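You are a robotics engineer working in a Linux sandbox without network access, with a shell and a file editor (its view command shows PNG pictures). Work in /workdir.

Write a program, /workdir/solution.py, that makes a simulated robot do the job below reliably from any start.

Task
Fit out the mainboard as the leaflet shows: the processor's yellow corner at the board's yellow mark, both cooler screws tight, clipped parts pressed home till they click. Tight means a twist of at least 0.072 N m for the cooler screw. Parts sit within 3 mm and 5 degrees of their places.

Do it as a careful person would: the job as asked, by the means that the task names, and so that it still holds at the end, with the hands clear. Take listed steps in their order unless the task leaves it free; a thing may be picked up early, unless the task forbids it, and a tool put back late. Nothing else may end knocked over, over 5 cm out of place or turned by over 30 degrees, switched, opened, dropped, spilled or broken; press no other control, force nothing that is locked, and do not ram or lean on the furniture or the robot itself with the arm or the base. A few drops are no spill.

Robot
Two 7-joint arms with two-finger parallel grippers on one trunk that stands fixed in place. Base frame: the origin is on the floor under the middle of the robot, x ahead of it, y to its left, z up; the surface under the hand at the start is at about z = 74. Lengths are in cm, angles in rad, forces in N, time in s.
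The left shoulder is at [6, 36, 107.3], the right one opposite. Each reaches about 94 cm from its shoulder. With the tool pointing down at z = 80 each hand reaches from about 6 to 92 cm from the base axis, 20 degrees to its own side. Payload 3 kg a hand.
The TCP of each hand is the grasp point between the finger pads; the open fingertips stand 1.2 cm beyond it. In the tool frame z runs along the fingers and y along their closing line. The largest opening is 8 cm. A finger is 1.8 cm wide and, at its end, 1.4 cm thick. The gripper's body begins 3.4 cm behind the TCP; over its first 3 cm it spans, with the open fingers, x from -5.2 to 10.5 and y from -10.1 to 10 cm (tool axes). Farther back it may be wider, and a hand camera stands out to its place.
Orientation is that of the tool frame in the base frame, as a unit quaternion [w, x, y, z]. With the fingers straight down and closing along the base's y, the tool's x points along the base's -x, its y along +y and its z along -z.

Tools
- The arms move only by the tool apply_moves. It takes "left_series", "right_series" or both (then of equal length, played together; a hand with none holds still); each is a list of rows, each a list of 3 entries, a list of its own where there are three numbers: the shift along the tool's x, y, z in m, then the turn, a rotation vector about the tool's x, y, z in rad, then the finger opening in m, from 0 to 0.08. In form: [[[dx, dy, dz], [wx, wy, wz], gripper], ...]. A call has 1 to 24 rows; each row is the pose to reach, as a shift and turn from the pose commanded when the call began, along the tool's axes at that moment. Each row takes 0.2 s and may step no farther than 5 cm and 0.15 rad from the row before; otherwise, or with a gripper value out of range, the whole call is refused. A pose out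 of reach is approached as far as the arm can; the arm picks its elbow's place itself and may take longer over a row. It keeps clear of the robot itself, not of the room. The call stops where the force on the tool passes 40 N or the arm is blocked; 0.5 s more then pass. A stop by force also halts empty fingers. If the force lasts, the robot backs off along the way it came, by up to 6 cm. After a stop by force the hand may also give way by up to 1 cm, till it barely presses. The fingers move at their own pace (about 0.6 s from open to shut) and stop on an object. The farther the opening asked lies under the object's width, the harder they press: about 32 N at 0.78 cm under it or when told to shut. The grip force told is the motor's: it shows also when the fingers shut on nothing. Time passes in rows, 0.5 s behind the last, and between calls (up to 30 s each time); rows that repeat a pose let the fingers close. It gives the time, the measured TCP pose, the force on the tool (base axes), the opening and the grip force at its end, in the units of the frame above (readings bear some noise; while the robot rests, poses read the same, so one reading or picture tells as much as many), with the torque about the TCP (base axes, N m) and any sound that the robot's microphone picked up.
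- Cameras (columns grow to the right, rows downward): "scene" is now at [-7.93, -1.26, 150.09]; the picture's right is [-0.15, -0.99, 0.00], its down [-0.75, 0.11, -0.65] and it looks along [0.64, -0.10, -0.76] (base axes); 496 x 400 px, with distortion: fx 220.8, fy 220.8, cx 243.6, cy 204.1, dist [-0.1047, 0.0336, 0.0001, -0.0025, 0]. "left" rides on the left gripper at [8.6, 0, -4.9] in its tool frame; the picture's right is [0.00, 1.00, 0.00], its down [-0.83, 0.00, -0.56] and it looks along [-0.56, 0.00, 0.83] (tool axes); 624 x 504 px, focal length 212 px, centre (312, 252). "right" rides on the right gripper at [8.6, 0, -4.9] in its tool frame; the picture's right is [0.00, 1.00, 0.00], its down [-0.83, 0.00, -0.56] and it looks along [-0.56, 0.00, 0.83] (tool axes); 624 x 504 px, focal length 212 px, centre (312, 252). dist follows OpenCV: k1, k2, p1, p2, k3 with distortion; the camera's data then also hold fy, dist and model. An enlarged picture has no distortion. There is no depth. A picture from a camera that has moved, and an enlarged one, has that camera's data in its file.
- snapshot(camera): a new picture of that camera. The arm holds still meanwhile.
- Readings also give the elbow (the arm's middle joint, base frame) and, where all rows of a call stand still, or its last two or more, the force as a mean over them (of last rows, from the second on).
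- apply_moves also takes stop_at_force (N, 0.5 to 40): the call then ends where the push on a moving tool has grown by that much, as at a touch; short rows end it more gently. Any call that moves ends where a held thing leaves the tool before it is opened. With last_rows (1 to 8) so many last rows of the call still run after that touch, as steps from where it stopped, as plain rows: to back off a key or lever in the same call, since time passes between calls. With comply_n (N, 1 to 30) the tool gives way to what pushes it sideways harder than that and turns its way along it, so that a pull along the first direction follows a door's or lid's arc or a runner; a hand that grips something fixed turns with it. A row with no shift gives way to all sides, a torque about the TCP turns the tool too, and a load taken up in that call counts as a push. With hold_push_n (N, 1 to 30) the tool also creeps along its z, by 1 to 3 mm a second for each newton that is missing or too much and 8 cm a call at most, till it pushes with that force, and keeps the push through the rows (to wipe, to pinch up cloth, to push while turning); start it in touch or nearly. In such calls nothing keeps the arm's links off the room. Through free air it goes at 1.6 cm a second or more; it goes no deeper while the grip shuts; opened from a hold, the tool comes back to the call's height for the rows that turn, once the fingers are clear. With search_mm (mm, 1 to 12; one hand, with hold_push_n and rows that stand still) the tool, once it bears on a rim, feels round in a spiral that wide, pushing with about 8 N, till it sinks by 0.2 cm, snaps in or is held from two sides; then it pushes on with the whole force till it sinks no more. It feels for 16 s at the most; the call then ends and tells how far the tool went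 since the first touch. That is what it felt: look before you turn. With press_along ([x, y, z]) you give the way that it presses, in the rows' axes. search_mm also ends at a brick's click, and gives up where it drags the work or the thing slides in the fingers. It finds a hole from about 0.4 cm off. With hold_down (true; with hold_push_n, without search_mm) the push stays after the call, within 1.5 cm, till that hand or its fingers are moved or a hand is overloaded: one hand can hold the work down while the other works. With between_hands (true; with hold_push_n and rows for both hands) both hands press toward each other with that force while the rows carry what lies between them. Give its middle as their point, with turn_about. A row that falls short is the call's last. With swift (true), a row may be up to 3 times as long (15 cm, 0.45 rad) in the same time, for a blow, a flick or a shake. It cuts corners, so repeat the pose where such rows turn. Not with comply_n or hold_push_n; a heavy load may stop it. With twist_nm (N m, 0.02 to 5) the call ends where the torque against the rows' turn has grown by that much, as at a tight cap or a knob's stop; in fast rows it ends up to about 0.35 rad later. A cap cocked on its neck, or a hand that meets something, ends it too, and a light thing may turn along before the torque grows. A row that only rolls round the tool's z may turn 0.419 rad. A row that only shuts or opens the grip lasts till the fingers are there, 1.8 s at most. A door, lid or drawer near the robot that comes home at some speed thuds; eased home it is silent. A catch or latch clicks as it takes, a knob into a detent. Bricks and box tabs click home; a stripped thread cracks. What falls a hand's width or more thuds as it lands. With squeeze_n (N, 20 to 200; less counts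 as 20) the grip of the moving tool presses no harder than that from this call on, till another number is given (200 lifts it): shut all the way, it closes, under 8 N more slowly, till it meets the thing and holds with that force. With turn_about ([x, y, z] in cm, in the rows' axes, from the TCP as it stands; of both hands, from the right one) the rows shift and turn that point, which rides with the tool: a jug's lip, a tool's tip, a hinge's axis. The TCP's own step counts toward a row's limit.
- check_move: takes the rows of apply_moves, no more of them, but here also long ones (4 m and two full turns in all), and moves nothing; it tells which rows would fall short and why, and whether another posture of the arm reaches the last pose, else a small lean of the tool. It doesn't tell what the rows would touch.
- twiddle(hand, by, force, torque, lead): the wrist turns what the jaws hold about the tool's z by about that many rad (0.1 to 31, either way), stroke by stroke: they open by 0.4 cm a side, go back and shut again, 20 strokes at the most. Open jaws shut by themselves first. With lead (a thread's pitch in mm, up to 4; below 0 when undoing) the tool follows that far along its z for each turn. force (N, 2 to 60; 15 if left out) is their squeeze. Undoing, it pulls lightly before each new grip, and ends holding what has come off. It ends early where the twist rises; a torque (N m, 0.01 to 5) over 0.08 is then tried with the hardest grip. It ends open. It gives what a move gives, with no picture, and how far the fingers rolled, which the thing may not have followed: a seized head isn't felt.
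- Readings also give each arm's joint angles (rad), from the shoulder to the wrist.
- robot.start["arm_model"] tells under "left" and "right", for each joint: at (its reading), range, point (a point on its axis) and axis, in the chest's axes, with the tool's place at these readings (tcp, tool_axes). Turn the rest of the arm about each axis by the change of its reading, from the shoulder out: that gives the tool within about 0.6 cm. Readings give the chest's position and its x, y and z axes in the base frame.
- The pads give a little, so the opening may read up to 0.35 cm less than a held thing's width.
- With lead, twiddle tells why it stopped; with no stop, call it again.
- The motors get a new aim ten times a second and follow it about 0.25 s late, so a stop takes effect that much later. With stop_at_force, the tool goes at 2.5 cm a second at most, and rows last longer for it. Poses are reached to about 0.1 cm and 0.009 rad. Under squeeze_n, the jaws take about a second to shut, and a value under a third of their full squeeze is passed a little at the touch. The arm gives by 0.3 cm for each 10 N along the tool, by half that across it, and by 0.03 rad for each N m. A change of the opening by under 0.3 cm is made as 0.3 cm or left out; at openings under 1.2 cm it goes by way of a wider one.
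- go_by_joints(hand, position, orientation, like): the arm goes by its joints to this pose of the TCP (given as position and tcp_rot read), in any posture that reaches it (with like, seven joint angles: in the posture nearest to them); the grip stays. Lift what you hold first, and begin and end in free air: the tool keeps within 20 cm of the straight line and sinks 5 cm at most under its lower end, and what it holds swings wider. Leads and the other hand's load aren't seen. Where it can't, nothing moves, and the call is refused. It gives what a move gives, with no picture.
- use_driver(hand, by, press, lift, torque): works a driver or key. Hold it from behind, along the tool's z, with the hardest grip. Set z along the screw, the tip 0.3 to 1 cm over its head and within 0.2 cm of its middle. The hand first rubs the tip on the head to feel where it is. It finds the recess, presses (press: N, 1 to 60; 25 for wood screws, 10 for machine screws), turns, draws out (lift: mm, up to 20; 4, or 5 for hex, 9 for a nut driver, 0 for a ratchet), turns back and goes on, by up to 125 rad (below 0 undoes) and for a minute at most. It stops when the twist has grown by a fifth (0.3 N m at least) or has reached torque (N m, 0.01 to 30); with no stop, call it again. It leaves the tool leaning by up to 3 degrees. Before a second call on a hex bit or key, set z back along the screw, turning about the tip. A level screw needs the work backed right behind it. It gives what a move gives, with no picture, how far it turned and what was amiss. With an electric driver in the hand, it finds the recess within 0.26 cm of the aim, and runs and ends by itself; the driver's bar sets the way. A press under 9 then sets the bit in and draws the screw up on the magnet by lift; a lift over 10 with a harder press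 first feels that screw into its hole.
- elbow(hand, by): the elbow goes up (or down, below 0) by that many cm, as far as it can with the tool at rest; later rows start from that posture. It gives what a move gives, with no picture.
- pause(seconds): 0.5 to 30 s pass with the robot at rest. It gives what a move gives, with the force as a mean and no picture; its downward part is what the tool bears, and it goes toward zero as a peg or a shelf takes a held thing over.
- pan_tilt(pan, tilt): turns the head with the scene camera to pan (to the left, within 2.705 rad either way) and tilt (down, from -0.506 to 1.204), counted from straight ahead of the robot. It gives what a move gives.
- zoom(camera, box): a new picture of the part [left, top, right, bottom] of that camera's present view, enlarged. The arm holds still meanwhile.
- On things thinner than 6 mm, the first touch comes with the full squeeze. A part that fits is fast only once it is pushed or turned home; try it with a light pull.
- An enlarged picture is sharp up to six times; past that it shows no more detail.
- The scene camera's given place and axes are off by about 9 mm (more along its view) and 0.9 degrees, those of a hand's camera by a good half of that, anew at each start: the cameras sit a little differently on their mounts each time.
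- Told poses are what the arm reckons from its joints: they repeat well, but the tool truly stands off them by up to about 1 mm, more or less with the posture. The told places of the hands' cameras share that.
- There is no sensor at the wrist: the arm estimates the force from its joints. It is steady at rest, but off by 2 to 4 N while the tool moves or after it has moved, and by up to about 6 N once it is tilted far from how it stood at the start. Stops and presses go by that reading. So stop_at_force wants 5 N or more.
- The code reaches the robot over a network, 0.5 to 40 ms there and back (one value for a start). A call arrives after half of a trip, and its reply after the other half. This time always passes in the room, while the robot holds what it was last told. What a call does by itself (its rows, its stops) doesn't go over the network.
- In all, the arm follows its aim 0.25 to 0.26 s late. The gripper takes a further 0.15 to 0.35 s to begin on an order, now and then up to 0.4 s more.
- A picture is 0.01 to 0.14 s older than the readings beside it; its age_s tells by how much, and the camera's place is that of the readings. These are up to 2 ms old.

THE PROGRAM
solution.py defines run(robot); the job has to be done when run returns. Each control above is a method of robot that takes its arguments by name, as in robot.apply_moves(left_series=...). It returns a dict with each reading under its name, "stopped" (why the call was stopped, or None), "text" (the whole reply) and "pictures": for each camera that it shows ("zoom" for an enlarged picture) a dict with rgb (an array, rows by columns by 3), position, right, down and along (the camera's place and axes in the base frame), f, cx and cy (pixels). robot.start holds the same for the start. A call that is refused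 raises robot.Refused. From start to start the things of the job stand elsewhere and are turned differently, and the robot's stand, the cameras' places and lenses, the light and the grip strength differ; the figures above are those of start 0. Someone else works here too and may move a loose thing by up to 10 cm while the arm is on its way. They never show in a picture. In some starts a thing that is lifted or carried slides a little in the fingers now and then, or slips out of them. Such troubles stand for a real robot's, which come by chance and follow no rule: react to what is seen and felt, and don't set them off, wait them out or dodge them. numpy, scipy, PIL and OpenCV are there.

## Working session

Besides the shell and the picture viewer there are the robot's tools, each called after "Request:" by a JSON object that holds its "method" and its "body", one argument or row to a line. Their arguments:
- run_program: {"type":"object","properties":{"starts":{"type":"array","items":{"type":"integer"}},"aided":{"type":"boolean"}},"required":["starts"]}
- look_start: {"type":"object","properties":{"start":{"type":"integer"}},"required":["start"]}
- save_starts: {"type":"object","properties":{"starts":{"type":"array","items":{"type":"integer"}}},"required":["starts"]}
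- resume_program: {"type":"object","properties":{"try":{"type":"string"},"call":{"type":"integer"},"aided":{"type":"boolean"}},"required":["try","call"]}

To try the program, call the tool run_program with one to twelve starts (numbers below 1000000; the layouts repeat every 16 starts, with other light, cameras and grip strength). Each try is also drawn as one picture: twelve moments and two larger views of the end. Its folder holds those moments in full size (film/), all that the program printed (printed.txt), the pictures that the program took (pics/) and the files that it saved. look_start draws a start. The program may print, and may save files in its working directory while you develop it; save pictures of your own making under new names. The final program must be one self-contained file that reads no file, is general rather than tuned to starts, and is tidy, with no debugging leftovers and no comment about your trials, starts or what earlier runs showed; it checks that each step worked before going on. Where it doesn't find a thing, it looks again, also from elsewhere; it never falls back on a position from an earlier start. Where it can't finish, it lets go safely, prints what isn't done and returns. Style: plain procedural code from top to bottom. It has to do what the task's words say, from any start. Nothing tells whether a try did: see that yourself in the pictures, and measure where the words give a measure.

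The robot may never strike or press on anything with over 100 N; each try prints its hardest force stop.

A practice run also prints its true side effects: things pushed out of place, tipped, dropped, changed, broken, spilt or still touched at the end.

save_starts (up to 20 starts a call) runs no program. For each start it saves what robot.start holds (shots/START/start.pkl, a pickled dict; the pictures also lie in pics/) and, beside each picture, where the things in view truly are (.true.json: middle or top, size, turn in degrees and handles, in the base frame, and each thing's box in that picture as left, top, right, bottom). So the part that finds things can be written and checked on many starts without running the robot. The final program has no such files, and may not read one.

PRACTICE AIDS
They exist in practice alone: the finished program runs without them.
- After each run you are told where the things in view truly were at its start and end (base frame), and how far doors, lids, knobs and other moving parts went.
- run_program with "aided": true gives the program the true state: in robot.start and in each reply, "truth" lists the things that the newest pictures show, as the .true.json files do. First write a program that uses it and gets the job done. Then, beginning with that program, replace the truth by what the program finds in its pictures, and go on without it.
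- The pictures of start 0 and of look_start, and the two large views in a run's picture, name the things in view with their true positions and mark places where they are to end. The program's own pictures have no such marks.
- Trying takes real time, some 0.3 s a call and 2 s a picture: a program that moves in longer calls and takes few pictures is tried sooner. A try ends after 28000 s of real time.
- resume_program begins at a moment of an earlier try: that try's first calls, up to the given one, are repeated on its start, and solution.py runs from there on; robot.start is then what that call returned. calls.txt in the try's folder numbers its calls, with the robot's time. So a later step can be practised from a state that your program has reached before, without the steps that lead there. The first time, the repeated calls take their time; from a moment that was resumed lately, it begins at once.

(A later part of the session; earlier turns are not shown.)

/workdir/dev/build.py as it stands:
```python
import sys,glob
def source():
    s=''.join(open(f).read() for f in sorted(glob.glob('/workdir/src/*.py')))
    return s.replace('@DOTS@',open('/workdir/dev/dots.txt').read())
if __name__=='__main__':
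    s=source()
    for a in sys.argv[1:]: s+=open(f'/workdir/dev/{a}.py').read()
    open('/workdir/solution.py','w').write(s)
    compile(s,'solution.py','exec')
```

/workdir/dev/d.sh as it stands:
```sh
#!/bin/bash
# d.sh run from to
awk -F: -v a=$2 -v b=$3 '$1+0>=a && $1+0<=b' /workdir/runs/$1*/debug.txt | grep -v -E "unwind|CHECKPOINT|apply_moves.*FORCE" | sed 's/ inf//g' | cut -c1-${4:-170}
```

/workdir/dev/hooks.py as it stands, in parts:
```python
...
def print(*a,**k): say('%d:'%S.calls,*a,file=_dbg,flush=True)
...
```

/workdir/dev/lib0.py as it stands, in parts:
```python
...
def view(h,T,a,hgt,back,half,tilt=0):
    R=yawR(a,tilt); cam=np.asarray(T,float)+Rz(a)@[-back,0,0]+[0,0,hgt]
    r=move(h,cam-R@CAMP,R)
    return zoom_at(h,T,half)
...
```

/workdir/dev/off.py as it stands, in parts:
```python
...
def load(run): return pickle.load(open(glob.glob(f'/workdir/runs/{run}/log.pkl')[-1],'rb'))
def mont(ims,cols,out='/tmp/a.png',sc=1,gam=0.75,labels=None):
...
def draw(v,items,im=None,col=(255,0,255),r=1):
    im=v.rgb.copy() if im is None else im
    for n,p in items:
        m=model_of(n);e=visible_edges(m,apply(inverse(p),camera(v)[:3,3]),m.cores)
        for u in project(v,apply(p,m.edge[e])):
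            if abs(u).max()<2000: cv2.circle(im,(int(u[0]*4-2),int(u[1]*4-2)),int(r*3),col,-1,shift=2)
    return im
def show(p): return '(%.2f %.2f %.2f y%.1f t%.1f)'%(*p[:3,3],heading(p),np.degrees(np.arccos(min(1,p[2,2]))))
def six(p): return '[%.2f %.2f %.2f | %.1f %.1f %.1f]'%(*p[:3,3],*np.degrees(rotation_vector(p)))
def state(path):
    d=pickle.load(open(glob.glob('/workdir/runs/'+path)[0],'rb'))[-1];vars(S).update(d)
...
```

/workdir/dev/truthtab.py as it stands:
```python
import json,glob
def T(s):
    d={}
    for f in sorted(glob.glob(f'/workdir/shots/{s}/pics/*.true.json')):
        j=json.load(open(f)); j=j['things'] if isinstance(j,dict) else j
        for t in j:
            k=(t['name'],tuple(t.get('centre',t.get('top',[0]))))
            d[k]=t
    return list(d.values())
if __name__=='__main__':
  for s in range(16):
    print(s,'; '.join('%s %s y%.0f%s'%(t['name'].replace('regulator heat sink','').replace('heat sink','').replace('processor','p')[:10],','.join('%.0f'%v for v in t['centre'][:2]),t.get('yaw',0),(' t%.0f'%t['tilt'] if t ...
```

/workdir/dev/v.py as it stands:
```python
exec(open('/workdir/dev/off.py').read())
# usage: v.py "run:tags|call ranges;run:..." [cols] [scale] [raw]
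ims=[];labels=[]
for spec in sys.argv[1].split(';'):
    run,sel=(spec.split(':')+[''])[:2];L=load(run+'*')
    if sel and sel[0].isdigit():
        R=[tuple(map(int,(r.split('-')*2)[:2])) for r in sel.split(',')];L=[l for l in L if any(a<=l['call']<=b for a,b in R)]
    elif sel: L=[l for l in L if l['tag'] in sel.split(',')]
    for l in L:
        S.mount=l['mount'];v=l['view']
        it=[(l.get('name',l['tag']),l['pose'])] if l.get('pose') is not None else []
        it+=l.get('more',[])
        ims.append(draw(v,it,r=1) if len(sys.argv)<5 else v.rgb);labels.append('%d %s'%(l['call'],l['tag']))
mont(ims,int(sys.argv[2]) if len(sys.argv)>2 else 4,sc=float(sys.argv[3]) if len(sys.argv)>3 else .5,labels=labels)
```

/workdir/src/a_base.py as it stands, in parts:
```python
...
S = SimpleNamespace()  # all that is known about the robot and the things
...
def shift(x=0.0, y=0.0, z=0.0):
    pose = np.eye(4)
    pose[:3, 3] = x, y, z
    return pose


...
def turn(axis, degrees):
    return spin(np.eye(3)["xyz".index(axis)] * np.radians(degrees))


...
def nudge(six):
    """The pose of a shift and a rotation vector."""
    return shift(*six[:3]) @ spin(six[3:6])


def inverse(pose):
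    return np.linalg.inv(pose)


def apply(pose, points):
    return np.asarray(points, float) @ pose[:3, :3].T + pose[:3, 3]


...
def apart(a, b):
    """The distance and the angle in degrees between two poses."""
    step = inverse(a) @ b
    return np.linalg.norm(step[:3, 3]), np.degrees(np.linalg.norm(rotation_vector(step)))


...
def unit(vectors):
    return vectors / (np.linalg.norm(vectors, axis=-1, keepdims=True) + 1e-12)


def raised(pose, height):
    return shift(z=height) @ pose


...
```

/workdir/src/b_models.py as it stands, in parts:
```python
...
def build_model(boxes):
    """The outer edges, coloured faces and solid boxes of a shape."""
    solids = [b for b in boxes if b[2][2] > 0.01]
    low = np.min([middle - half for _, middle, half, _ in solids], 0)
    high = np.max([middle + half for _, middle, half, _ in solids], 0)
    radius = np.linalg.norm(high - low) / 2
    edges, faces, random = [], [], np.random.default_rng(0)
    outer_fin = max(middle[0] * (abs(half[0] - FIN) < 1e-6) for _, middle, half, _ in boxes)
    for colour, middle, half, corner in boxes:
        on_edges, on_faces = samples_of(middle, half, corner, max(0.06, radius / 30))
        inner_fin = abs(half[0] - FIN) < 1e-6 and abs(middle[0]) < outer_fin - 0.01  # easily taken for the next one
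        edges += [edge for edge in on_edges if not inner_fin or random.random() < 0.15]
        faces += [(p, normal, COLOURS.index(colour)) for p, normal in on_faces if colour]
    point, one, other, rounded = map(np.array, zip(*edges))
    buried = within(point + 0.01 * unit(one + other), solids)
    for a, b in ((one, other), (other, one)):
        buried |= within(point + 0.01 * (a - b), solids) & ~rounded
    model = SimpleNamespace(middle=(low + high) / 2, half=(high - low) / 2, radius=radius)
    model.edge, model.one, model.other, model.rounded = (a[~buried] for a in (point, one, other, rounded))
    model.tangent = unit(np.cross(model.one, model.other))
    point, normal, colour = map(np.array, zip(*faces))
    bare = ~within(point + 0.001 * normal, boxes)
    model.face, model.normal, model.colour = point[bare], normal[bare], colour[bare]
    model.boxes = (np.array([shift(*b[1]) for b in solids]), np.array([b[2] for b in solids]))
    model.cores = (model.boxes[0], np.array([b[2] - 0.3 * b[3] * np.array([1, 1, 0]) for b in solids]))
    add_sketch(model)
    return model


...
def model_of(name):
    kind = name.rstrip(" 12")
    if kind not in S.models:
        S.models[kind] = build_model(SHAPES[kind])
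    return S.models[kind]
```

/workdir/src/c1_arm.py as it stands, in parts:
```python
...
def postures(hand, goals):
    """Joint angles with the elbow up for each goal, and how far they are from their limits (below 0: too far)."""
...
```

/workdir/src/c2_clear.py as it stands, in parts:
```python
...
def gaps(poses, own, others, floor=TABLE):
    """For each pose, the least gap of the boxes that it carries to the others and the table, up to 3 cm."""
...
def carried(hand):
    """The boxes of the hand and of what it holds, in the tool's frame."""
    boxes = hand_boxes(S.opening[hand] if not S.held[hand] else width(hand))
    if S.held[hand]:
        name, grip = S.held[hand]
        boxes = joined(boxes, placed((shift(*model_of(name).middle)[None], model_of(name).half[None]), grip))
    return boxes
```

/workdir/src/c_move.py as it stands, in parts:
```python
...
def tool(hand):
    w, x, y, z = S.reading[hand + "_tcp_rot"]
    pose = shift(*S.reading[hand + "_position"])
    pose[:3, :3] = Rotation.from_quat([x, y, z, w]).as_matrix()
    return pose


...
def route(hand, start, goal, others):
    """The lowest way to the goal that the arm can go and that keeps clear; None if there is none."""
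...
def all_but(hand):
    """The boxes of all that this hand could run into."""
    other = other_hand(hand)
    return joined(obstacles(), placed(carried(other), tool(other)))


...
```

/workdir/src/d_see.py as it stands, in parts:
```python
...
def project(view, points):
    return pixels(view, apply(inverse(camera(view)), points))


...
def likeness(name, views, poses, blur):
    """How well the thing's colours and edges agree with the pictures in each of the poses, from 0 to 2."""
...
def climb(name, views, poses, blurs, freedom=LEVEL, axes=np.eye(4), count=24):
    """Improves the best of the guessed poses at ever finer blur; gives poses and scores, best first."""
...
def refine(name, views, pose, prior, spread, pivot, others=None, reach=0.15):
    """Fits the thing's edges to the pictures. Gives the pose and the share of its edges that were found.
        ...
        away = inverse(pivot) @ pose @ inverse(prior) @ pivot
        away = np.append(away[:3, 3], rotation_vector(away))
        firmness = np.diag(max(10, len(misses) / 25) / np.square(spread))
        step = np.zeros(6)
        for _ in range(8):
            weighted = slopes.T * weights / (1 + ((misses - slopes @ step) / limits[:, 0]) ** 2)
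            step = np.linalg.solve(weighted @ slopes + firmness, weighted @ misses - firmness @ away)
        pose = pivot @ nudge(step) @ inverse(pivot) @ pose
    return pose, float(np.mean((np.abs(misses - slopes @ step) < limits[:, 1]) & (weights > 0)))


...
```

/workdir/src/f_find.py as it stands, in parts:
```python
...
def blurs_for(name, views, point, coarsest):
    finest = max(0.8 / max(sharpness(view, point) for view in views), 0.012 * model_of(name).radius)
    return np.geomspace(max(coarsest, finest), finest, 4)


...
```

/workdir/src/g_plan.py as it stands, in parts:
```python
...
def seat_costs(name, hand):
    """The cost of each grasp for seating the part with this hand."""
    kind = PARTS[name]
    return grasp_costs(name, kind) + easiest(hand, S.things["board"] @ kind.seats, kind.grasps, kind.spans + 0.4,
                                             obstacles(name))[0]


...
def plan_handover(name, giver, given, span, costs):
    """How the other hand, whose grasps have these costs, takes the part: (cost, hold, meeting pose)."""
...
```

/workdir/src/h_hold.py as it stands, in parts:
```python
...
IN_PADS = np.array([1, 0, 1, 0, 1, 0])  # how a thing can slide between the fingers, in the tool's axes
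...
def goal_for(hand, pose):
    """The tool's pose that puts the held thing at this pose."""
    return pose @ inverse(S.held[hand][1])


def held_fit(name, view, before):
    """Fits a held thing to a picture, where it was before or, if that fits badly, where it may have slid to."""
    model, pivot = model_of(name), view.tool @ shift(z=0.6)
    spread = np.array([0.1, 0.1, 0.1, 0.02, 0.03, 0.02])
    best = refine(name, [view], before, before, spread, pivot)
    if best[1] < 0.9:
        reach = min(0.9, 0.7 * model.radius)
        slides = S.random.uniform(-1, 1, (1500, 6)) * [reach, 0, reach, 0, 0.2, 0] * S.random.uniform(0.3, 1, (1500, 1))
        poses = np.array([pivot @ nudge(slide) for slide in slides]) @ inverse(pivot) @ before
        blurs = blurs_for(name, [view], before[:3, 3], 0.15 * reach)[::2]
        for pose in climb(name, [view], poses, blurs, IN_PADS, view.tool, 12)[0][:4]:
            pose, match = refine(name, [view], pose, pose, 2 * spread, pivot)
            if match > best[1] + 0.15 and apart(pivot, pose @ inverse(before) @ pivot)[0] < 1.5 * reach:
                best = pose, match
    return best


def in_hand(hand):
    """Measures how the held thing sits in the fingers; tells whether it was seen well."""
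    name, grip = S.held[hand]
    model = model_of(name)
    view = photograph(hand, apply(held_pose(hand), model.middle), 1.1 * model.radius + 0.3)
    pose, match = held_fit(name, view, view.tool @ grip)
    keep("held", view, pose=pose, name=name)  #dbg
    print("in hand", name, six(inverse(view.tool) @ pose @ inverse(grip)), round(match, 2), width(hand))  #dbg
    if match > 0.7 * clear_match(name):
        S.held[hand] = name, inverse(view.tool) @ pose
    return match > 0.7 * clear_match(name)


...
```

View /workdir/runs/036_start147/film.png

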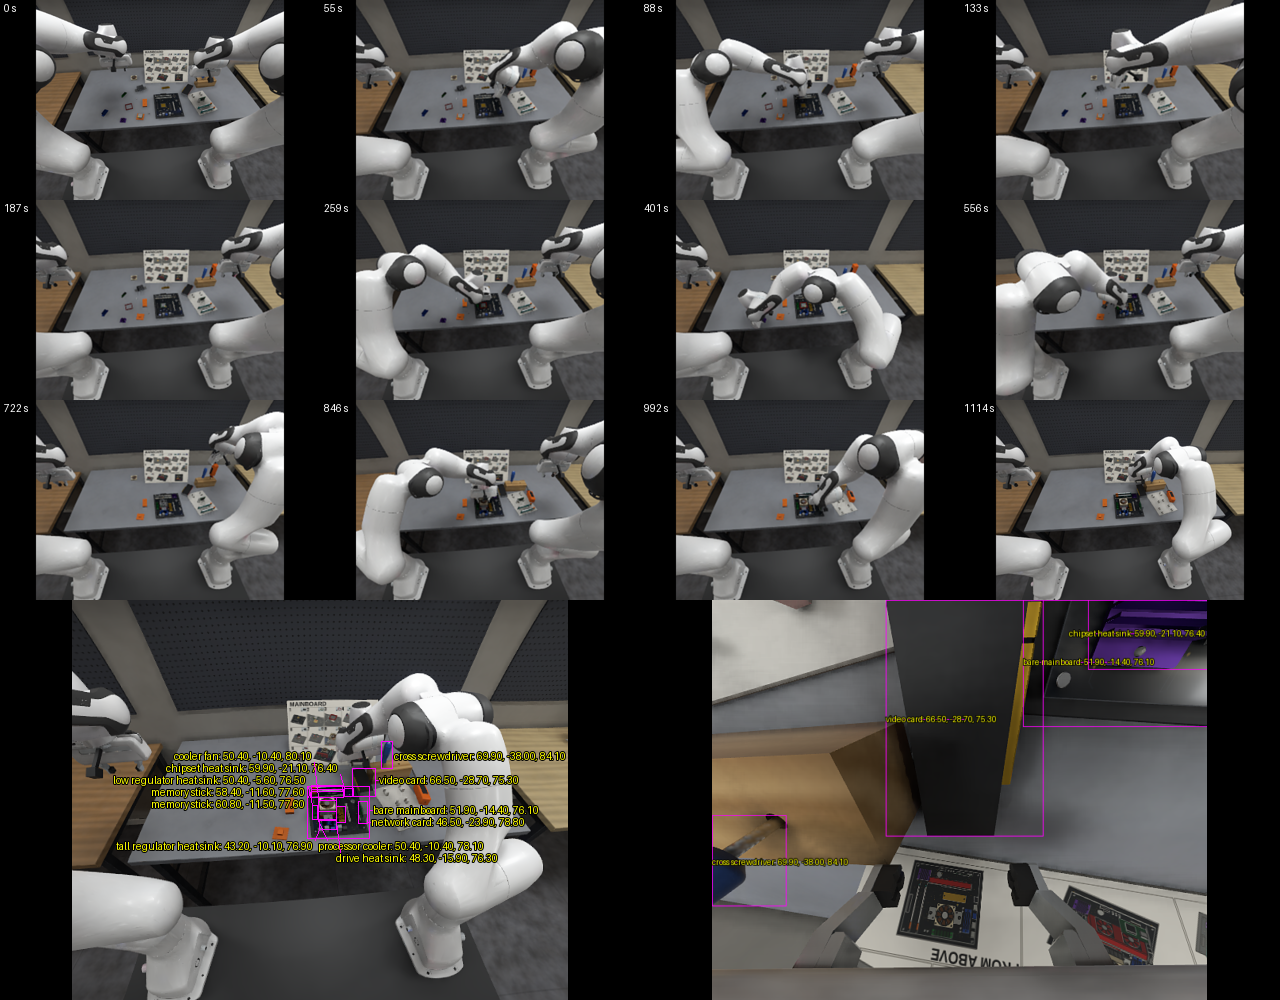

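```bash
cd /workdir && awk -F: '$1+0>=505 && $1+0<=600' runs/036_start147/debug.txt | grep -v -E "dots|seat costs|CHECK|drive \[|draw"| sed 's/in tool.*yaw/yaw/' | cut -c1-210 | head -50; sed -n '555,575p' runs/036_start147/calls.txt | tr '\n' ';'; grep -h "TRUE moved.*\(screwdriver\|block\)" runs/036_start14[49]/debug.txt | cut -c1-140
```

```text
514: inspect driver (74.66 -58.19 74.65 y-84.8 t0.0) (74.54 -58.11 74.63 y-86.7 t0.0) 0.71 [1.314]
514: plan driver (np.float64(0.6279876303093374), 'right') [0.00 0.00 19.40 | 0.0 -0.0 90.0]
518: hover driver [0.11 0.10 -0.01 | 0.0 0.0 -0.2] 0.71 4.25
521: reach in [0.01 -0.03 -0.04 | -0.0 -0.1 -0.2]
522: shut 4.22 4.2 r f[0.6,0.5,1.8] tq[-0.11,-0.07,0.0] w4.22 g42 | 
527: TRUE held driver off(tool) [-0.48  0.05 -4.41] yaw 99.0 tilt 0 belief (55.01 -10.38 81.74 y97.9 t0.3)
527: TRUE moved video card [66.6, -29.5, 75.3] 0.0 83 first [ 66.9 -34.7  75.4  -3.7   8.8]
527: TRUE moved electric cross screwdriver [55.0, -10.5, 97.0] 99.0 0 first [ 74.7 -58.2  89.9  -8.5   0. ]
528: TRUE held driver off(tool) [-0.48  0.05 -4.41] yaw 99.0 tilt 0 belief (55.01 -10.38 81.74 y97.9 t0.3)
528: tip [-0.04 0.04 0.03 | 0.1 0.2 0.6] 0.75
533:     apply_moves r f[-0.4,0.0,7.2] tq[-0.21,-0.02,0.41] w4.20 g41 | heard: click
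542: TRUE held driver off(tool) [-0.49  0.05 -4.45] yaw -134.0 tilt 0 belief (45.71 -10.40 81.80 y-134.4 t0.2)
542: TRUE moved cooler screw [55.1, -10.4, 76.6] 41.0 0 first [61.1 11.5 74.4  0.6  7.5]
542: TRUE moved electric cross screwdriver [45.8, -10.4, 97.1] -134.0 0 first [ 74.7 -58.2  89.9  -8.5   0. ]
543: TRUE held driver off(tool) [-0.49  0.05 -4.45] yaw -134.0 tilt 0 belief (45.71 -10.40 81.80 y-134.4 t0.2)
544: TRUE held driver off(tool) [-0.49  0.05 -4.45] yaw -134.0 tilt 0 belief (45.71 -10.40 81.80 y-134.4 t0.2)
544: tip [0.02 0.05 0.02 | 0.1 -0.1 0.1] 0.75
549:     apply_moves r f[0.3,1.3,7.4] tq[-0.16,0.07,0.49] w4.19 g41 | heard: click
553: unwind right [ 0.08 -0.13  0.49  2.43  0.09  0.83  1.26] [ 0.57 -0.11  0.    2.43  0.01  0.83  1.32] [ 0.08 -0.13  0.49  2.43  0.09  0.83  1.26] [0.01 -0.04 -0.03 | 0.1 0.2 -0.4]
557: TRUE held driver off(tool) [-0.49 -0.03 -4.39] yaw -87.0 tilt 1 belief (74.66 -58.04 82.66 y-86.4 t0.4)
557: TRUE moved cooler screw [45.7, -10.5, 76.6] 62.0 0 first [61.1 11.5 74.4  0.6  7.5]
557: TRUE moved electric cross screwdriver [74.6, -58.0, 97.9] -87.0 1 first [ 74.7 -58.2  89.9  -8.5   0. ]
557: tip [0.02 -0.06 -0.01 | -0.0 -0.2 -0.3] 0.71
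562: driver back [-0.05 -0.11 -0.21 | -0.2 0.2 0.1]
564:     apply_moves r f[0.3,0.9,0.5] tq[-0.07,0.15,0.01] w5.80 g0 | heard: click
569: TRUE moved network card [52.0, -41.9, 77.6] -76.0 1 first [ 52.4 -43.2  77.6  -7.6   0.1]
569: TRUE moved electric cross screwdriver [57.4, -53.2, 76.5] 104.0 87 first [ 74.7 -58.2  89.9  -8.5   0. ]
569: inspect fan (89.39 14.91 74.00 y-86.4 t0.0) (89.35 14.79 74.00 y-85.6 t0.0) 1.0 [0.97]
569: plan fan 4 [3.6, 3.6, 5.0] ('left', '[-0.00 0.03 1.71 | 18.8 18.8 -88.6]', 6.8, False)
574: hover fan [0.07 0.09 0.03 | -0.0 -0.0 -0.2] 0.99 2.25
577: reach in [-0.00 -0.00 -0.01 | -0.2 -0.2 -0.2]
578: shut 5.92 6 l f[0.7,-0.2,0.6] tq[0.05,0.04,0.17] w5.92 g42 | 
581: TRUE held fan off(tool) [ 0.03 -0.13 -0.03] yaw -86.0 tilt 0 belief (89.49 14.77 77.51 y-85.8 t0.2)
581: in hand fan [0.03 0.04 -0.02 | -0.1 -0.0 -0.1] 0.99 5.92
586: TRUE held fan off(tool) [-0.13  0.03 -0.04] yaw 91.0 tilt 0 belief (50.37 -10.53 81.56 y90.6 t0.2)
587: TRUE held fan off(tool) [-0.13  0.03 -0.04] yaw 91.0 tilt 0 belief (50.37 -10.53 81.56 y90.6 t0.2)
588: TRUE held fan off(tool) [-0.13  0.03 -0.04] yaw 91.0 tilt 0 belief (50.37 -10.53 81.56 y90.6 t0.2)
588: in hand fan [0.01 -0.01 -0.01 | -0.1 0.0 -0.0] 0.99 5.92
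596: over [0.03 -0.02 0.83 | 0.1 0.1 0.0]
597:     apply_moves l f[0.4,0.3,0.0] tq[-0.14,0.16,0.08] w5.92 g42 | stopped in row 6 (left hand): FORCE
597: lowered [-0.03 -0.03 0.43 | 0.1 0.1 0.0]
598: lowered [-0.02 -0.04 0.14 | -0.0 -0.0 -0.0]
599:     apply_moves l f[-7.5,6.8,18.3] tq[0.0,0.02,0.24] w5.92 g41 | heard: snap
599: push 18 (50.30 -10.45 81.03 y-179.3 t156.1) l f[-7.5,6.8,18.3] tq[0.0,0.02,0.24] w5.92 g41 | heard: snap
599: seated [0.01 0.02 0.02 | 0.1 -0.2 0.1]
555 796.0 s apply_moves;556 797.1 s pause;557 797.1 s zoom;558 797.8 s apply_moves;559 798.9 s pause;560 799.6 s apply_moves;561 800.6 s pause;562 804.1 s apply_moves;563 805.3 s apply_moves;564 807.2 s apply_moves;565 809.8 s apply_moves;566 813.1 s apply_moves;567 815.4 s apply_moves;568 816.5 s pause;569 816.5 s zoom;570 819.0 s apply_moves;571 822.4 s apply_moves;572 825.9 s apply_moves;573 826.9 s pause;574 826.9 s zoom;575 827.9 s apply_moves;584: TRUE moved electric cross screwdriver [54.8, -17.6, 97.1] 75.0 1 first [ 83.4 -56.3  89.9  -8.1   0. ]
597: TRUE moved electric cross screwdriver [64.1, -18.9, 97.1] 38.0 1 first [ 83.4 -56.3  89.9  -8.1   0. ]
617: TRUE moved electric cross screwdriver [83.3, -56.4, 97.8] -82.0 0 first [ 83.4 -56.3  89.9  -8.1   0. ]
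488: TRUE moved electric cross screwdriver [58.7, -6.0, 97.1] -101.0 1 first [ 81.1 -51.   89.9  -8.5   0. ]
507: TRUE moved electric cross screwdriver [49.2, -6.5, 97.1] -124.0 1 first [ 81.1 -51.   89.9  -8.5   0. ]
521: TRUE moved electric cross screwdriver [80.8, -51.0, 98.0] -85.0 0 first [ 81.1 -51.   89.9  -8.5   0. ]
```

```bash
cd /workdir && dev/d.sh 036_start147 500 514 150 | grep inspect; dev/d.sh 036_start144 250 285 150 | grep -v -E "held|seat costs|dots"; sed -n '257,265p' runs/036_start144/calls.txt | tr '\n' ';'; echo; for s in 144 145 146 148 149; do grep "TRUE moved" runs/036_start$s/debug.txt | grep -v -E "76\.[0-9]\]|77\.[0-9]\]|78\.[0-9]\]|80.1\]|electric" | cut -c1-130| sed "s/^/$s /"; done; dev/d.sh 036_start149 634 655 150 | head -8; grep -h "hover mem" runs/036_start149/debug.txt
```

```text
503: inspect driver (74.04 -49.74 74.65 y94.8 t0.0) (73.91 -50.58 74.65 y94.9 t0.0) 0.3 [0.138]
514: inspect driver (74.66 -58.19 74.65 y-84.8 t0.0) (74.54 -58.11 74.63 y-86.7 t0.0) 0.71 [1.314]
250:     apply_moves l f[-11.2,10.7,25.2] tq[-0.23,0.35,-0.04] w2.08 g35 | heard: snap
250: push 25 (62.43 -13.27 77.49 y-6.9 t179.7) l f[-11.2,10.7,25.2] tq[-0.23,0.35,-0.04] w2.08 g35 | heard: snap
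250: seated [-0.06 0.02 -0.05 | 0.6 0.1 0.1]
255: TRUE moved processor [59.6, -18.1, 76.1] 173.0 0 first [49.  10.  75.7 -9.8  0. ]
255: TRUE moved drive heat sink [62.4, -13.0, 76.3] 174.0 0 first [ 65.2  15.9  74.5 -10.2   0. ]
255: after [0.01 -0.00 0.06 | -0.4 0.4 0.1] 0.63
260: inspect chipset sink (49.96 34.50 74.00 y-69.5 t0.0) (50.02 34.45 74.00 y-69.2 t0.0) 0.91 [1.442]
260: plan chipset sink 49 [2.0, 2.3, 2.3] ('left', '[-0.16 0.00 2.02 | -0.0 12.0 0.0]', 4.4, False)
264: TRUE moved chipset heat sink [44.5, 36.9, 74.6] -66.0 0 first [50.  34.4 74.6 -6.9  0. ]
264: hover chipset sink [-0.48 -0.69 0.00 | -0.0 0.0 7.1] 0.08 1.25
264: Trying again: the chipset sink is no longer where it was
267: inspect chipset sink (50.02 34.45 74.00 y-69.2 t0.0) (46.51 35.14 74.00 y-67.0 t0.0) 0.13 [0.294]
278: inspect chipset sink (44.56 37.01 74.00 y113.8 t0.0) (44.51 36.98 74.00 y113.6 t0.0) 0.93 [1.457]
278: plan chipset sink 49 [2.1, 2.4, 2.4] ('left', '[0.16 0.00 2.02 | 18.8 -0.0 -179.0]', 4.4, False)
282: hover chipset sink [-0.06 -0.05 -0.00 | -0.0 -0.0 -0.1] 0.98 1.25
285: reach in [-0.00 -0.03 -0.03 | -0.0 0.1 0.1]
257 389.8 s apply_moves;258 393.2 s apply_moves;259 394.2 s pause;260 394.2 s zoom;261 395.6 s apply_moves;262 399.0 s apply_moves;263 400.0 s pause;264 400.0 s zoom;265 403.8 s apply_moves;
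144 264: TRUE moved chipset heat sink [44.5, 36.9, 74.6] -66.0 0 first [50.  34.4 74.6 -6.9  0. ]
144 377: TRUE moved cooler screw [51.4, 3.1, 74.3] 44.0 75 first [58.1  9.4 74.4 16.6  7.5]
144 807: TRUE moved video card [49.8, 23.9, 75.1] -180.0 90 first [ 64.  -52.2  75.6  -2.2   9.4]
144 855: TRUE moved video card [61.7, 18.0, 75.1] -180.0 90 first [ 64.  -52.2  75.6  -2.2   9.4]
148 501: TRUE moved cooler screw [61.9, -1.1, 74.3] 135.0 75 first [64.5  1.4 74.4 15.1  7.5]
148 541: TRUE moved cooler screw [61.1, -0.6, 74.3] -172.0 75 first [64.5  1.4 74.4 15.1  7.5]
148 592: TRUE moved cooler screw [61.4, -0.9, 74.4] -12.0 76 first [64.5  1.4 74.4 15.1  7.5]
149 105: TRUE moved processor [46.3, 11.3, 74.5] -85.0 10 first [44.9  7.  75.7 -8.1  0. ]
634: inspect memory 2 (52.04 -35.74 74.60 y165.4 t0.0) (52.06 -35.72 74.60 y165.5 t0.0) 0.86 [1.176]
634: plan memory 2 7 [1.7, 2.0, 2.6] ('right', '[-0.00 0.00 3.10 | 0.0 -0.0 90.0]', 1.42, False)
639: hover memory 2 [-0.09 -0.99 0.00 | 0.0 0.0 -0.1] 0.81 2.25
639: Trying again: the memory 2 is no longer where it was
643: inspect memory 2 (52.06 -35.72 74.60 y165.5 t0.0) (52.08 -35.71 74.59 y165.5 t0.0) 0.86 [1.172]
643: plan memory 2 7 [1.7, 2.0, 2.6] ('right', '[-0.00 0.00 3.10 | 0.0 -0.0 90.0]', 1.42, False)
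648: hover memory 2 [-0.06 -0.01 0.00 | -0.0 -0.0 -0.2] 0.83 2.25
651: reach in [0.05 -0.00 -0.02 | -0.1 -0.1 -0.1]
596: hover memory 1 [-0.06 -0.01 0.00 | -0.0 -0.0 -0.1] 0.77 2.25
639: hover memory 2 [-0.09 -0.99 0.00 | 0.0 0.0 -0.1] 0.81 2.25
648: hover memory 2 [-0.06 -0.01 0.00 | -0.0 -0.0 -0.2] 0.83 2.25
```

```bash
cd /workdir && python3 dev/v.py "036_start149:734-739,639;036_start145:wide;036_start146:254,261" 4 0.5 && python3 - <<'E'
import cv2
im=cv2.imread('/tmp/a.png');print(im.shape)
E
```

```text
(504, 1248, 3)
```

View /tmp/a.png

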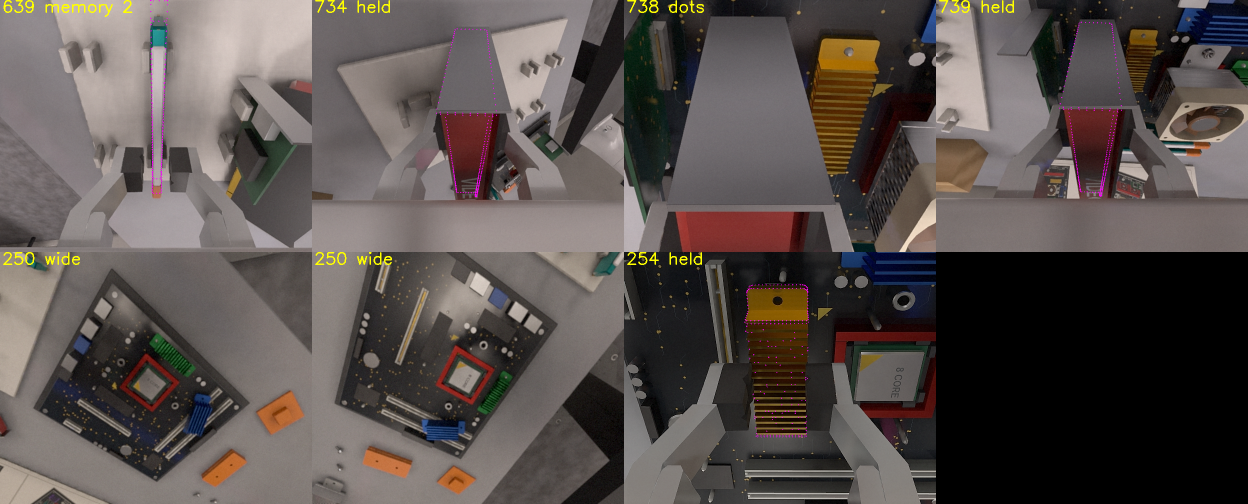

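```bash
cd /workdir && cat > /tmp/t.py <<'E'
exec(open('/workdir/dev/off.py').read())
state('036_start144/state_picked_video_card_784.pkl');S.models={}
name='video card';giver='right';taker='left'
def setread(h,p,w):
    q=Rotation.from_matrix(p[:3,:3]).as_quat();S.reading.update({h+'_tcp_rot':[q[3],*q[:3]],h+'_position':p[:3,3],h+'_grip_width':w,h+'_joint angles':postures(h,[p])[0][0]});S.aim[h]=p
S.reading={};setread(giver,S.aim[giver],5.58);setread(taker,S.aim[taker],8)
plan=plan_handover(name,giver,inverse(S.held[giver][1]),5.58,seat_costs(name,taker))
g,place=plan[1].grasp,plan[2]
setread(giver,goal_for(giver,place),5.58);S.opening[taker]=2.8
print(show(S.aim[giver]),show(place@g))
o=all_but(taker)
for b in (3,7,10,14,18):
    p=place@g@shift(z=-b);print(b,gaps([raised(p,z) for z in (0,2,4,6,9,12,15)],carried(taker),o),postures(taker,[p])[1],route(taker,S.aim[taker],p,o) is not None)
print(postures(taker,[raised(place@g@shift(z=-7),z) for z in (0,5,10,15,20)]))
E
python3 /tmp/t.py
```

```text
(38.77 -0.96 81.51 y-0.4 t131.7) (45.23 0.96 84.49 y-0.1 t131.7)
3 [0.35  1.205 1.501 2.733 3.    3.    3.   ] [0.441] False
7 [2.026 3.    3.    3.    3.    3.    3.   ] [0.369] False
10 [2.789 3.    3.    3.    3.    3.    3.   ] [0.3] False
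14 [3. 3. 3. 3. 3. 3. 3.] [0.184] False
18 [3. 3. 3. 3. 3. 3. 3.] [0.042] False
(array([[ 0.636,  0.083,  0.   ,  2.56 ,  2.051,  0.498,  1.697],
       [ 0.656, -0.058,  0.   ,  2.594,  1.883,  0.447,  1.905],
       [ 0.668, -0.191,  0.   ,  2.622,  1.673,  0.418,  2.147],
       [ 0.667, -0.313,  0.   ,  2.638,  1.435,  0.42 , -3.877],
       [ 0.65 , -0.416,  0.   ,  2.632,  1.206,  0.46 , -3.635]]), array([ 0.369,  0.162, -0.08 , -0.239,  0.002]))
```

```bash
cd /workdir && ls /tmp/things*.pkl | wc -l; cat dev/t8.py dev/t7.py; cat dev/e9.py; python3 dev/truthtab.py | tr ';' '\n' | grep -E "video" | tr '\n' ';'
```

```text
16
exec(open('/workdir/dev/t4.py').read().split("if __name__")[0])
def keep(*a,**k): pass
def world(s):
    things,S.table_edge,T=pickle.load(open(f'/tmp/things{s}.pkl','rb'));S.things=things;S.held=dict.fromkeys(HANDS);S.opening=dict.fromkeys(HANDS,8.)
    st=pickle.load(open(f'/workdir/shots/{s}/start.pkl','rb'))
    S.arms=st['arm_model'];S.chest=shift(*st['chest position']);S.chest[:3,:3]=np.transpose(st['chest axes']);S.reading=st
    for n in ('rest','fan','cooler','low sink','processor'):
        ts=[t for t in T if t['name']==TN[n]]
        if n=='rest': ts=[t for t in T if t['name']=='processor']
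        if ts and np.linalg.norm(np.array(ts[0]['centre'][:2])-middle_of(n)[:2])>2: S.things[n]=flat(*ts[0]['centre'][:2],TABLE+(1.5 if n=='processor' else 0),ts[0]['yaw'])
    for k,t in enumerate([t for t in T if t['name']=='cooler screw']):
        p=flat(*t['centre'][:2],0,t['yaw'])
        S.things['screw %d'%(k+1)]=p@shift(z=TABLE+.8) if t['centre'][2]>75 else p@shift(-.67)@POSTURES['screw'][0]
if __name__=='__main__':
  for s in map(int,sys.argv[1:]):
    world(s);print('=====',s,show(S.things['board']),'video',show(S.things['video card']))
    for name in PARTS:
        t=time.time()
        try: plan_pick(name,False)
        except Trouble as e: print('   TROUBLE',e)
        if time.time()-t>3: print('    slow %.1f'%(time.time()-t))
        S.things[name]=S.things['board']@PARTS[name].seats[0]
        if name=='screw 2':
            try: plan_driver()
            except Trouble as e: print('   TROUBLE',e)
exec(open('/workdir/dev/t4.py').read().split("if __name__")[0])
def keep(*a,**k): pass
for s in map(int,sys.argv[1:]):
    V,T=survey_of(s);t=time.time();S.table_edge=table_edge(V);S.held=dict.fromkeys(HANDS)
    import builtins
    S.things["board"] = search("board", blanked(V, []))[0][0]
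    _p=builtins.print;builtins.print=lambda *a,**k:None
    take_stock(V);builtins.print=_p
    sp=specks(V)
    scr=[t_ for t_ in T if t_['name']=='cooler screw']
    print(s,'%.0fs'%(time.time()-t),'edge',S.table_edge,' '.join('%s:%s'%(n[:5],err(n,p,T)) for n,p in S.things.items() if n in TN and float(err(n,p,T).split()[0][1:])>1.2))
    print('   screws',[(x['centre'],x['yaw'],x['size']) for x in scr],'specks',[(p[:2].round(1).tolist()) for p in sp[:5]])
    pickle.dump((S.things,S.table_edge,T),open(f'/tmp/things{s}.pkl','wb'))
@guarded
def run(robot):
    global MAX_TROUBLES
    MAX_TROUBLES=2
    restore(robot,'029_start5/state_network*')
    B=S.things['board']
    for n in list(PARTS)[:-1]:
        if n in S.things: S.seats[n]=inverse(B)@S.things[n]
    install('video card')
 video card 64,-52 y-22 t94; video card 72,-22 y-142 t88; video card 62,-28 y-14 t89; video card 67,-35 y-37 t88; video card 68,-22 y88 t90; video card 61,-43 y76 t53; video card 57,-48 y-20 t96; video card 61,-35 y52 t93; video card 72,-18 y150 t87; video card 76,-39 y152 t90; video card 51,-48 y-179 t26; video card 72,-19 y1 t90; video card 71,-34 y72 t96; video card 75,-32 y51 t93; video card 71,-30 y-77; video card 79,-20 y109 t90;
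```

```bash
cd /workdir && python3 - <<'E'
def sub(f,a,b,n=1):
    s=open(f).read(); assert s.count(a)>=1,(f,a); open(f,'w').write(s.replace(a,b,n))
sub('src/d_see.py','''    return pose, float(np.mean((np.abs(misses - slopes @ step) < limits[:, 1]) & (weights > 0)))
''','''    found = (np.abs(misses - slopes @ step) < limits[:, 1]) & (weights > 0)
    ways = np.abs(model.tangent[np.concatenate(seen)]).argmax(1)
    return pose, float(np.average(found, weights=np.bincount(ways)[ways] ** -0.5))  # a rare direction tells more
''')
s=open('src/h_hold.py').read()
a=s.index('def held_fit');b=s.index('def in_hand')
s=s[:a]+'''def held_fit(name, view, before, reach):
    """Fits a held thing to a picture: where it was, where it may have sagged to, else anywhere within reach."""
    pivot, spread = view.tool @ shift(z=0.6), np.array([0.1, 0.1, 0.1, 0.02, 0.03, 0.02])
    best = refine(name, [view], before, before, spread, pivot)
    sag = view.tool[:3, :3] @ unit(-view.tool[2, :3] * IN_PADS[:3])
    for widely in (False, True):
        if best[1] > (0.68 if widely else 0.93):
            break
        starts = [shift(*depth * sag) @ before for depth in (0.13, 0.26, 0.4, 0.6)]
        if widely:
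            slides = S.random.uniform(-1, 1, (2500, 6)) * [reach, 0, reach, 0, 0.25, 0]
            poses = np.array([pivot @ nudge(slide * S.random.uniform(0.3, 1)) for slide in slides])
            blurs = blurs_for(name, [view], before[:3, 3], 0.12 * reach)
            starts = climb(name, [view], poses @ inverse(pivot) @ before, blurs, IN_PADS, view.tool)[0][:4]
        pose, match = max((refine(name, [view], start, start, spread * (1 + widely), pivot) for start in starts),
                          key=lambda found: found[1])
        if match > best[1] + (0.15 if widely else 0.03):
            best = pose, match
    return best


'''+s[b:]
s=s.replace('held_fit(name, view, view.tool @ grip)','held_fit(name, view, view.tool @ grip, min(0.22 * model.radius + 0.3, 2))')
open('src/h_hold.py','w').write(s)
E
cat > dev/t9.py <<'E'
exec(open('/workdir/dev/off.py').read())
from collections import defaultdict
R=defaultdict(list);rng=np.random.default_rng(1)
for run in sys.argv[1].split(','):
  for l in load(run):
    if l['tag']!='held': continue
    S.mount=l['mount'];S.balance=l['balance'];v=l['view'];n=l['name'];m=model_of(n);k=n.rstrip(' 12')
    if len(R[k])>=8 and k!='video card': continue
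    before=v.tool@[h for h in l['held'].values() if h and h[0]==n][-1][1] if sum(bool(h) for h in l['held'].values())==1 else l['pose']
    reach=min(0.22*m.radius+0.3,2)
    p,ma=held_fit(n,v,before,reach)
    d=inverse(v.tool)@p@inverse(before)@v.tool
    if apart(p,before)[0]>0.12: print(run,l['call'],n,six(d),round(ma,2),apply(inverse(v.tool)@p,m.middle).round(2))
    piv=v.tool@shift(z=.6);s=rng.uniform(.15,.4)
    b2=shift(z=s)@piv@turn('y',rng.uniform(-2.5,2.5))@inverse(piv)@p
    q,mb=held_fit(n,v,b2,reach)
    e=np.linalg.norm(apply(q,m.middle)-apply(p,m.middle))
    R[k].append((ma,e,apart(q,p)[1]))
    v.maps=[]
for k,r in R.items():
    r=np.array(r);print(k,'match',r[:,0].round(2),'err',r[:,1].round(2),'ang',r[:,2].max().round(1))
E
time python3 dev/t9.py 036_start149,036_start146,036_start147,036_start144
```

```text
036_start149 445 screw 2 [0.10 0.01 -0.05 | 1.6 0.3 -0.1] 0.91 [ 0.11 -0.03  1.35]
036_start149 655 memory 2 [-0.05 -0.02 0.62 | 0.3 -0.3 0.0] 0.82 [-0.06 -0.03  1.99]
036_start149 661 memory 2 [-0.05 0.06 0.61 | 0.4 0.4 -0.2] 0.79 [0.01 0.06 1.97]
036_start146 215 tall sink [-0.01 0.00 0.25 | 0.1 1.1 -0.1] 0.96 [-0.04 -0.    1.37]
036_start146 254 drive sink [-0.05 0.00 0.10 | 0.2 1.9 -0.2] 0.99 [-0.56  0.    1.53]
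processor match [0.95 0.99 0.88 0.97 0.9  0.99 0.87 0.98] err [0.01 0.01 0.   0.   0.   0.01 0.   0.01] ang 0.1
frame match [0.98 0.95 0.9  0.88 0.98 0.95 0.96 0.89] err [0.   0.01 0.01 0.   0.   0.01 0.   0.  ] ang 0.1
low sink match [0.94 0.97 0.94 0.98 0.97 0.96 0.97 0.93] err [0.01 0.12 0.01 0.   0.   0.01 0.01 0.07] ang 2.3
tall sink match [0.99 0.99 1.   0.96 0.99 0.98 0.93 0.97] err [0.   0.   0.   0.01 0.   0.   0.   0.  ] ang 0.1
drive sink match [0.99 0.96 0.99 0.99 0.98 1.   0.99 0.99] err [0.01 0.   0.03 0.01 0.03 0.01 0.01 0.  ] ang 0.2
chipset sink match [0.99 0.96 0.99 0.98 0.98 0.98] err [0.01 0.02 0.01 0.01 0.01 0.02] ang 0.2
cooler match [0.8  0.77 0.78 0.76 0.78 0.81] err [0.   0.21 0.   0.   0.05 0.07] ang 2.9
screw match [0.82 0.87 0.86 0.93 0.91 0.88 0.85 0.81] err [0.06 0.05 0.   0.02 0.11 0.   0.05 0.02] ang 1.6
fan match [0.9  0.98 0.98 0.99 0.93 0.96] err [0.   0.   0.01 0.01 0.01 0.  ] ang 0.1
memory match [0.82 0.79 0.82 0.79 0.76 0.82 0.72 0.8 ] err [0.22 0.19 0.29 0.08 0.35 0.24 0.1  0.13] ang 1.7
network card match [0.87 0.82 0.87 0.97 0.91 0.86] err [0.06 0.02 0.06 0.02 0.12 0.03] ang 1.5
video card match [0.23 0.4  0.98 0.96 0.91 0.97 0.88] err [0.43 0.25 0.04 0.01 0.04 0.02 0.01] ang 2.1
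real	0m10.400s
user	0m10.290s
sys	0m0.655s
```

```bash
cd /workdir && cat > /tmp/t.py <<'E'
exec(open('/workdir/dev/off.py').read())
ims=[]
for run,calls in (('036_start149',(655,739)),('036_start147',None)):
  L=[l for l in load(run) if l['tag']=='held']
  L=[l for l in L if l['call'] in calls] if calls else [[l for l in L if l['name']==n][0] for n in ('memory 1','cooler')]
  for l in L:
    S.mount=l['mount'];v=l['view'];ims.append(draw(v,[(l['name'],l['pose'])],r=0.7))
mont(ims,2,sc=1)
E
python3 /tmp/t.py
```

```text
(no output)
```

View /tmp/a.png

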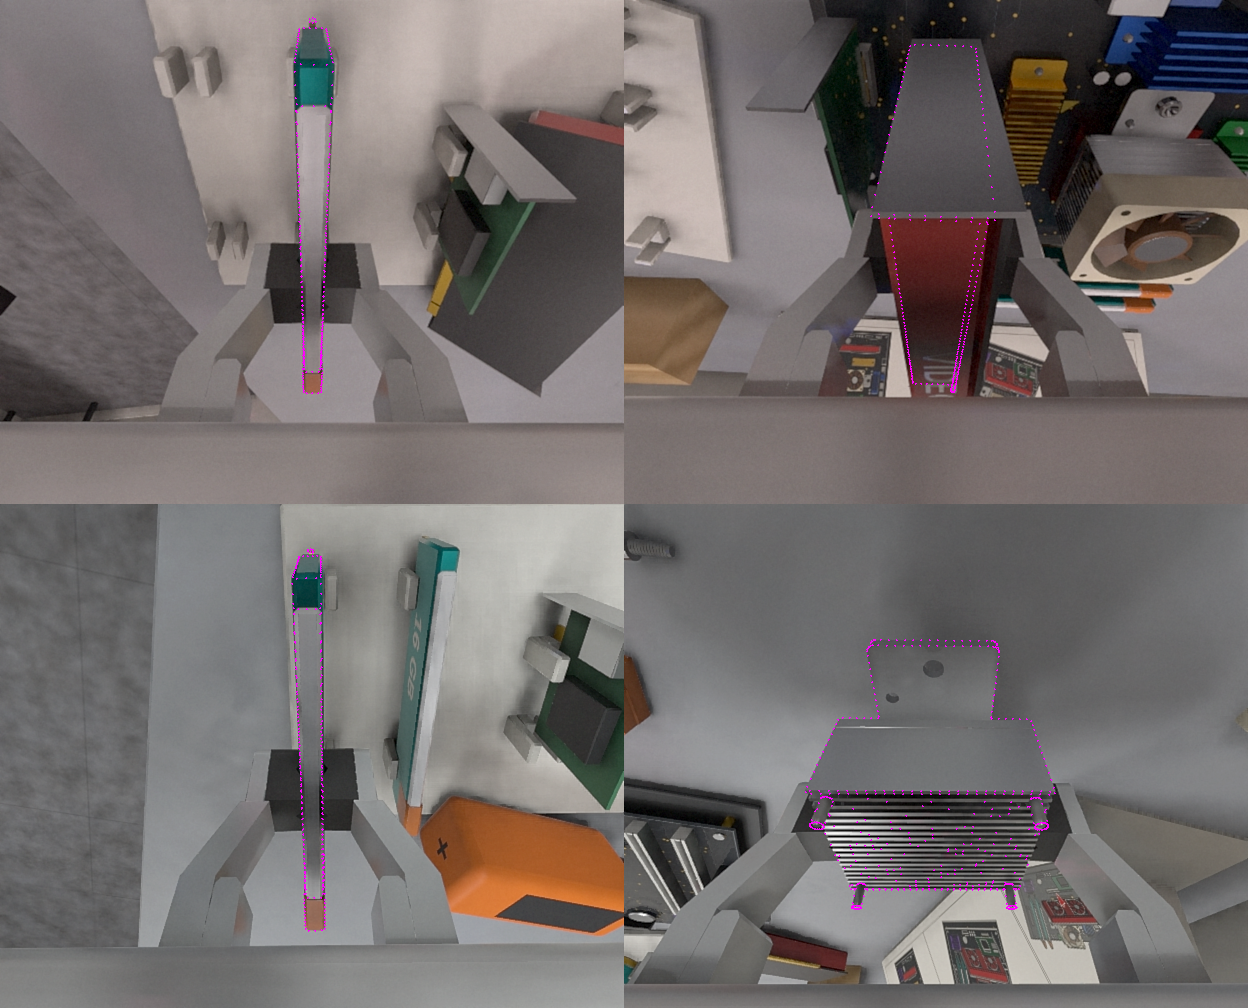

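```bash
cd /workdir && python3 - <<'E'
def sub(f,a,b,n=1):
    s=open(f).read(); assert s.count(a)>=1,(f,a); open(f,'w').write(s.replace(a,b,n))
sub('src/b_models.py','''        edges += [edge for edge in on_edges if not inner_fin or random.random() < 0.15]
''','''        edges += [(*edge, half[2] > 0.01) for edge in on_edges if not inner_fin or random.random() < 0.15]
''')
sub('src/b_models.py','point, one, other, rounded = map','point, one, other, rounded, solid = map')
sub('src/b_models.py','solids) & ~rounded','solids) & solid & ~rounded')
E
cat > /tmp/t.py <<'E'
exec(open('/workdir/dev/off.py').read())
ims=[]
L=[l for l in load('036_start149') if l['tag']=='held']
l=[l for l in L if l['call']==734][0];S.mount=l['mount'];S.balance=l['balance'];v=l['view'];n='video card';m=model_of(n)
g=l['held']['right'][1];print(six(inverse(g)),apply(g,m.middle))
for pitch in (-6,6):
    q=turn('y',pitch)@g;q=shift(*(np.array([-2.72,0.0,1.03])-apply(q,m.middle)))@q
    p,ma=refine(n,[v],v.tool@q,v.tool@q,np.array([.2,.2,.2,.04,.06,.04]),v.tool)
    print(pitch,ma,six(inverse(v.tool)@p@inverse(g)),[likeness(n,[v],np.array([v.tool@q,p,l['pose']]),b) for b in (.24,.1)]);ims.append(draw(v,[(n,p)],r=.7))
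l=[l for l in L if l['call']==655][0];v=l['view'];im=draw(v,[('memory',l['pose'])],r=.1)
ims.append(np.hstack([cv2.resize(x,None,fx=3.6,fy=3.6,interpolation=cv2.INTER_CUBIC) for x in (v.rgb[5:145,270:356],v.rgb[270:410,270:356])]))
for x,z in ((-6.665,0),(-6.665,.55),(-6.55,.55),(-6.55,3.3),(-5.9,3.45),(4.5,3.5),(6.5,3.5)):
    for y in (-.31,.31):
        u=project(v,apply(l['pose'],[y,x,z]));u=(u-[270,5])*3.6 if x<0 else (u-[270,270])*3.6+[309,0]
        cv2.circle(ims[-1],tuple(int(a) for a in u),2,(255,0,255),-1)
mont(ims,3,sc=.7)
E
python3 /tmp/t.py
```

```text
[-1.24 -0.75 5.73 | 0.1 -179.9 -0.3] [-2.974 -0.247  2.348]
-6 0.40699172038627124 [0.38 0.25 -1.04 | -1.3 -3.9 -0.6] [array([0.58 , 0.589, 0.859]), array([0.588, 0.624, 0.884])]
6 0.46981610465095064 [-0.10 0.29 -1.63 | 0.8 6.6 0.2] [array([0.379, 0.474, 0.859]), array([0.397, 0.567, 0.884])]
```

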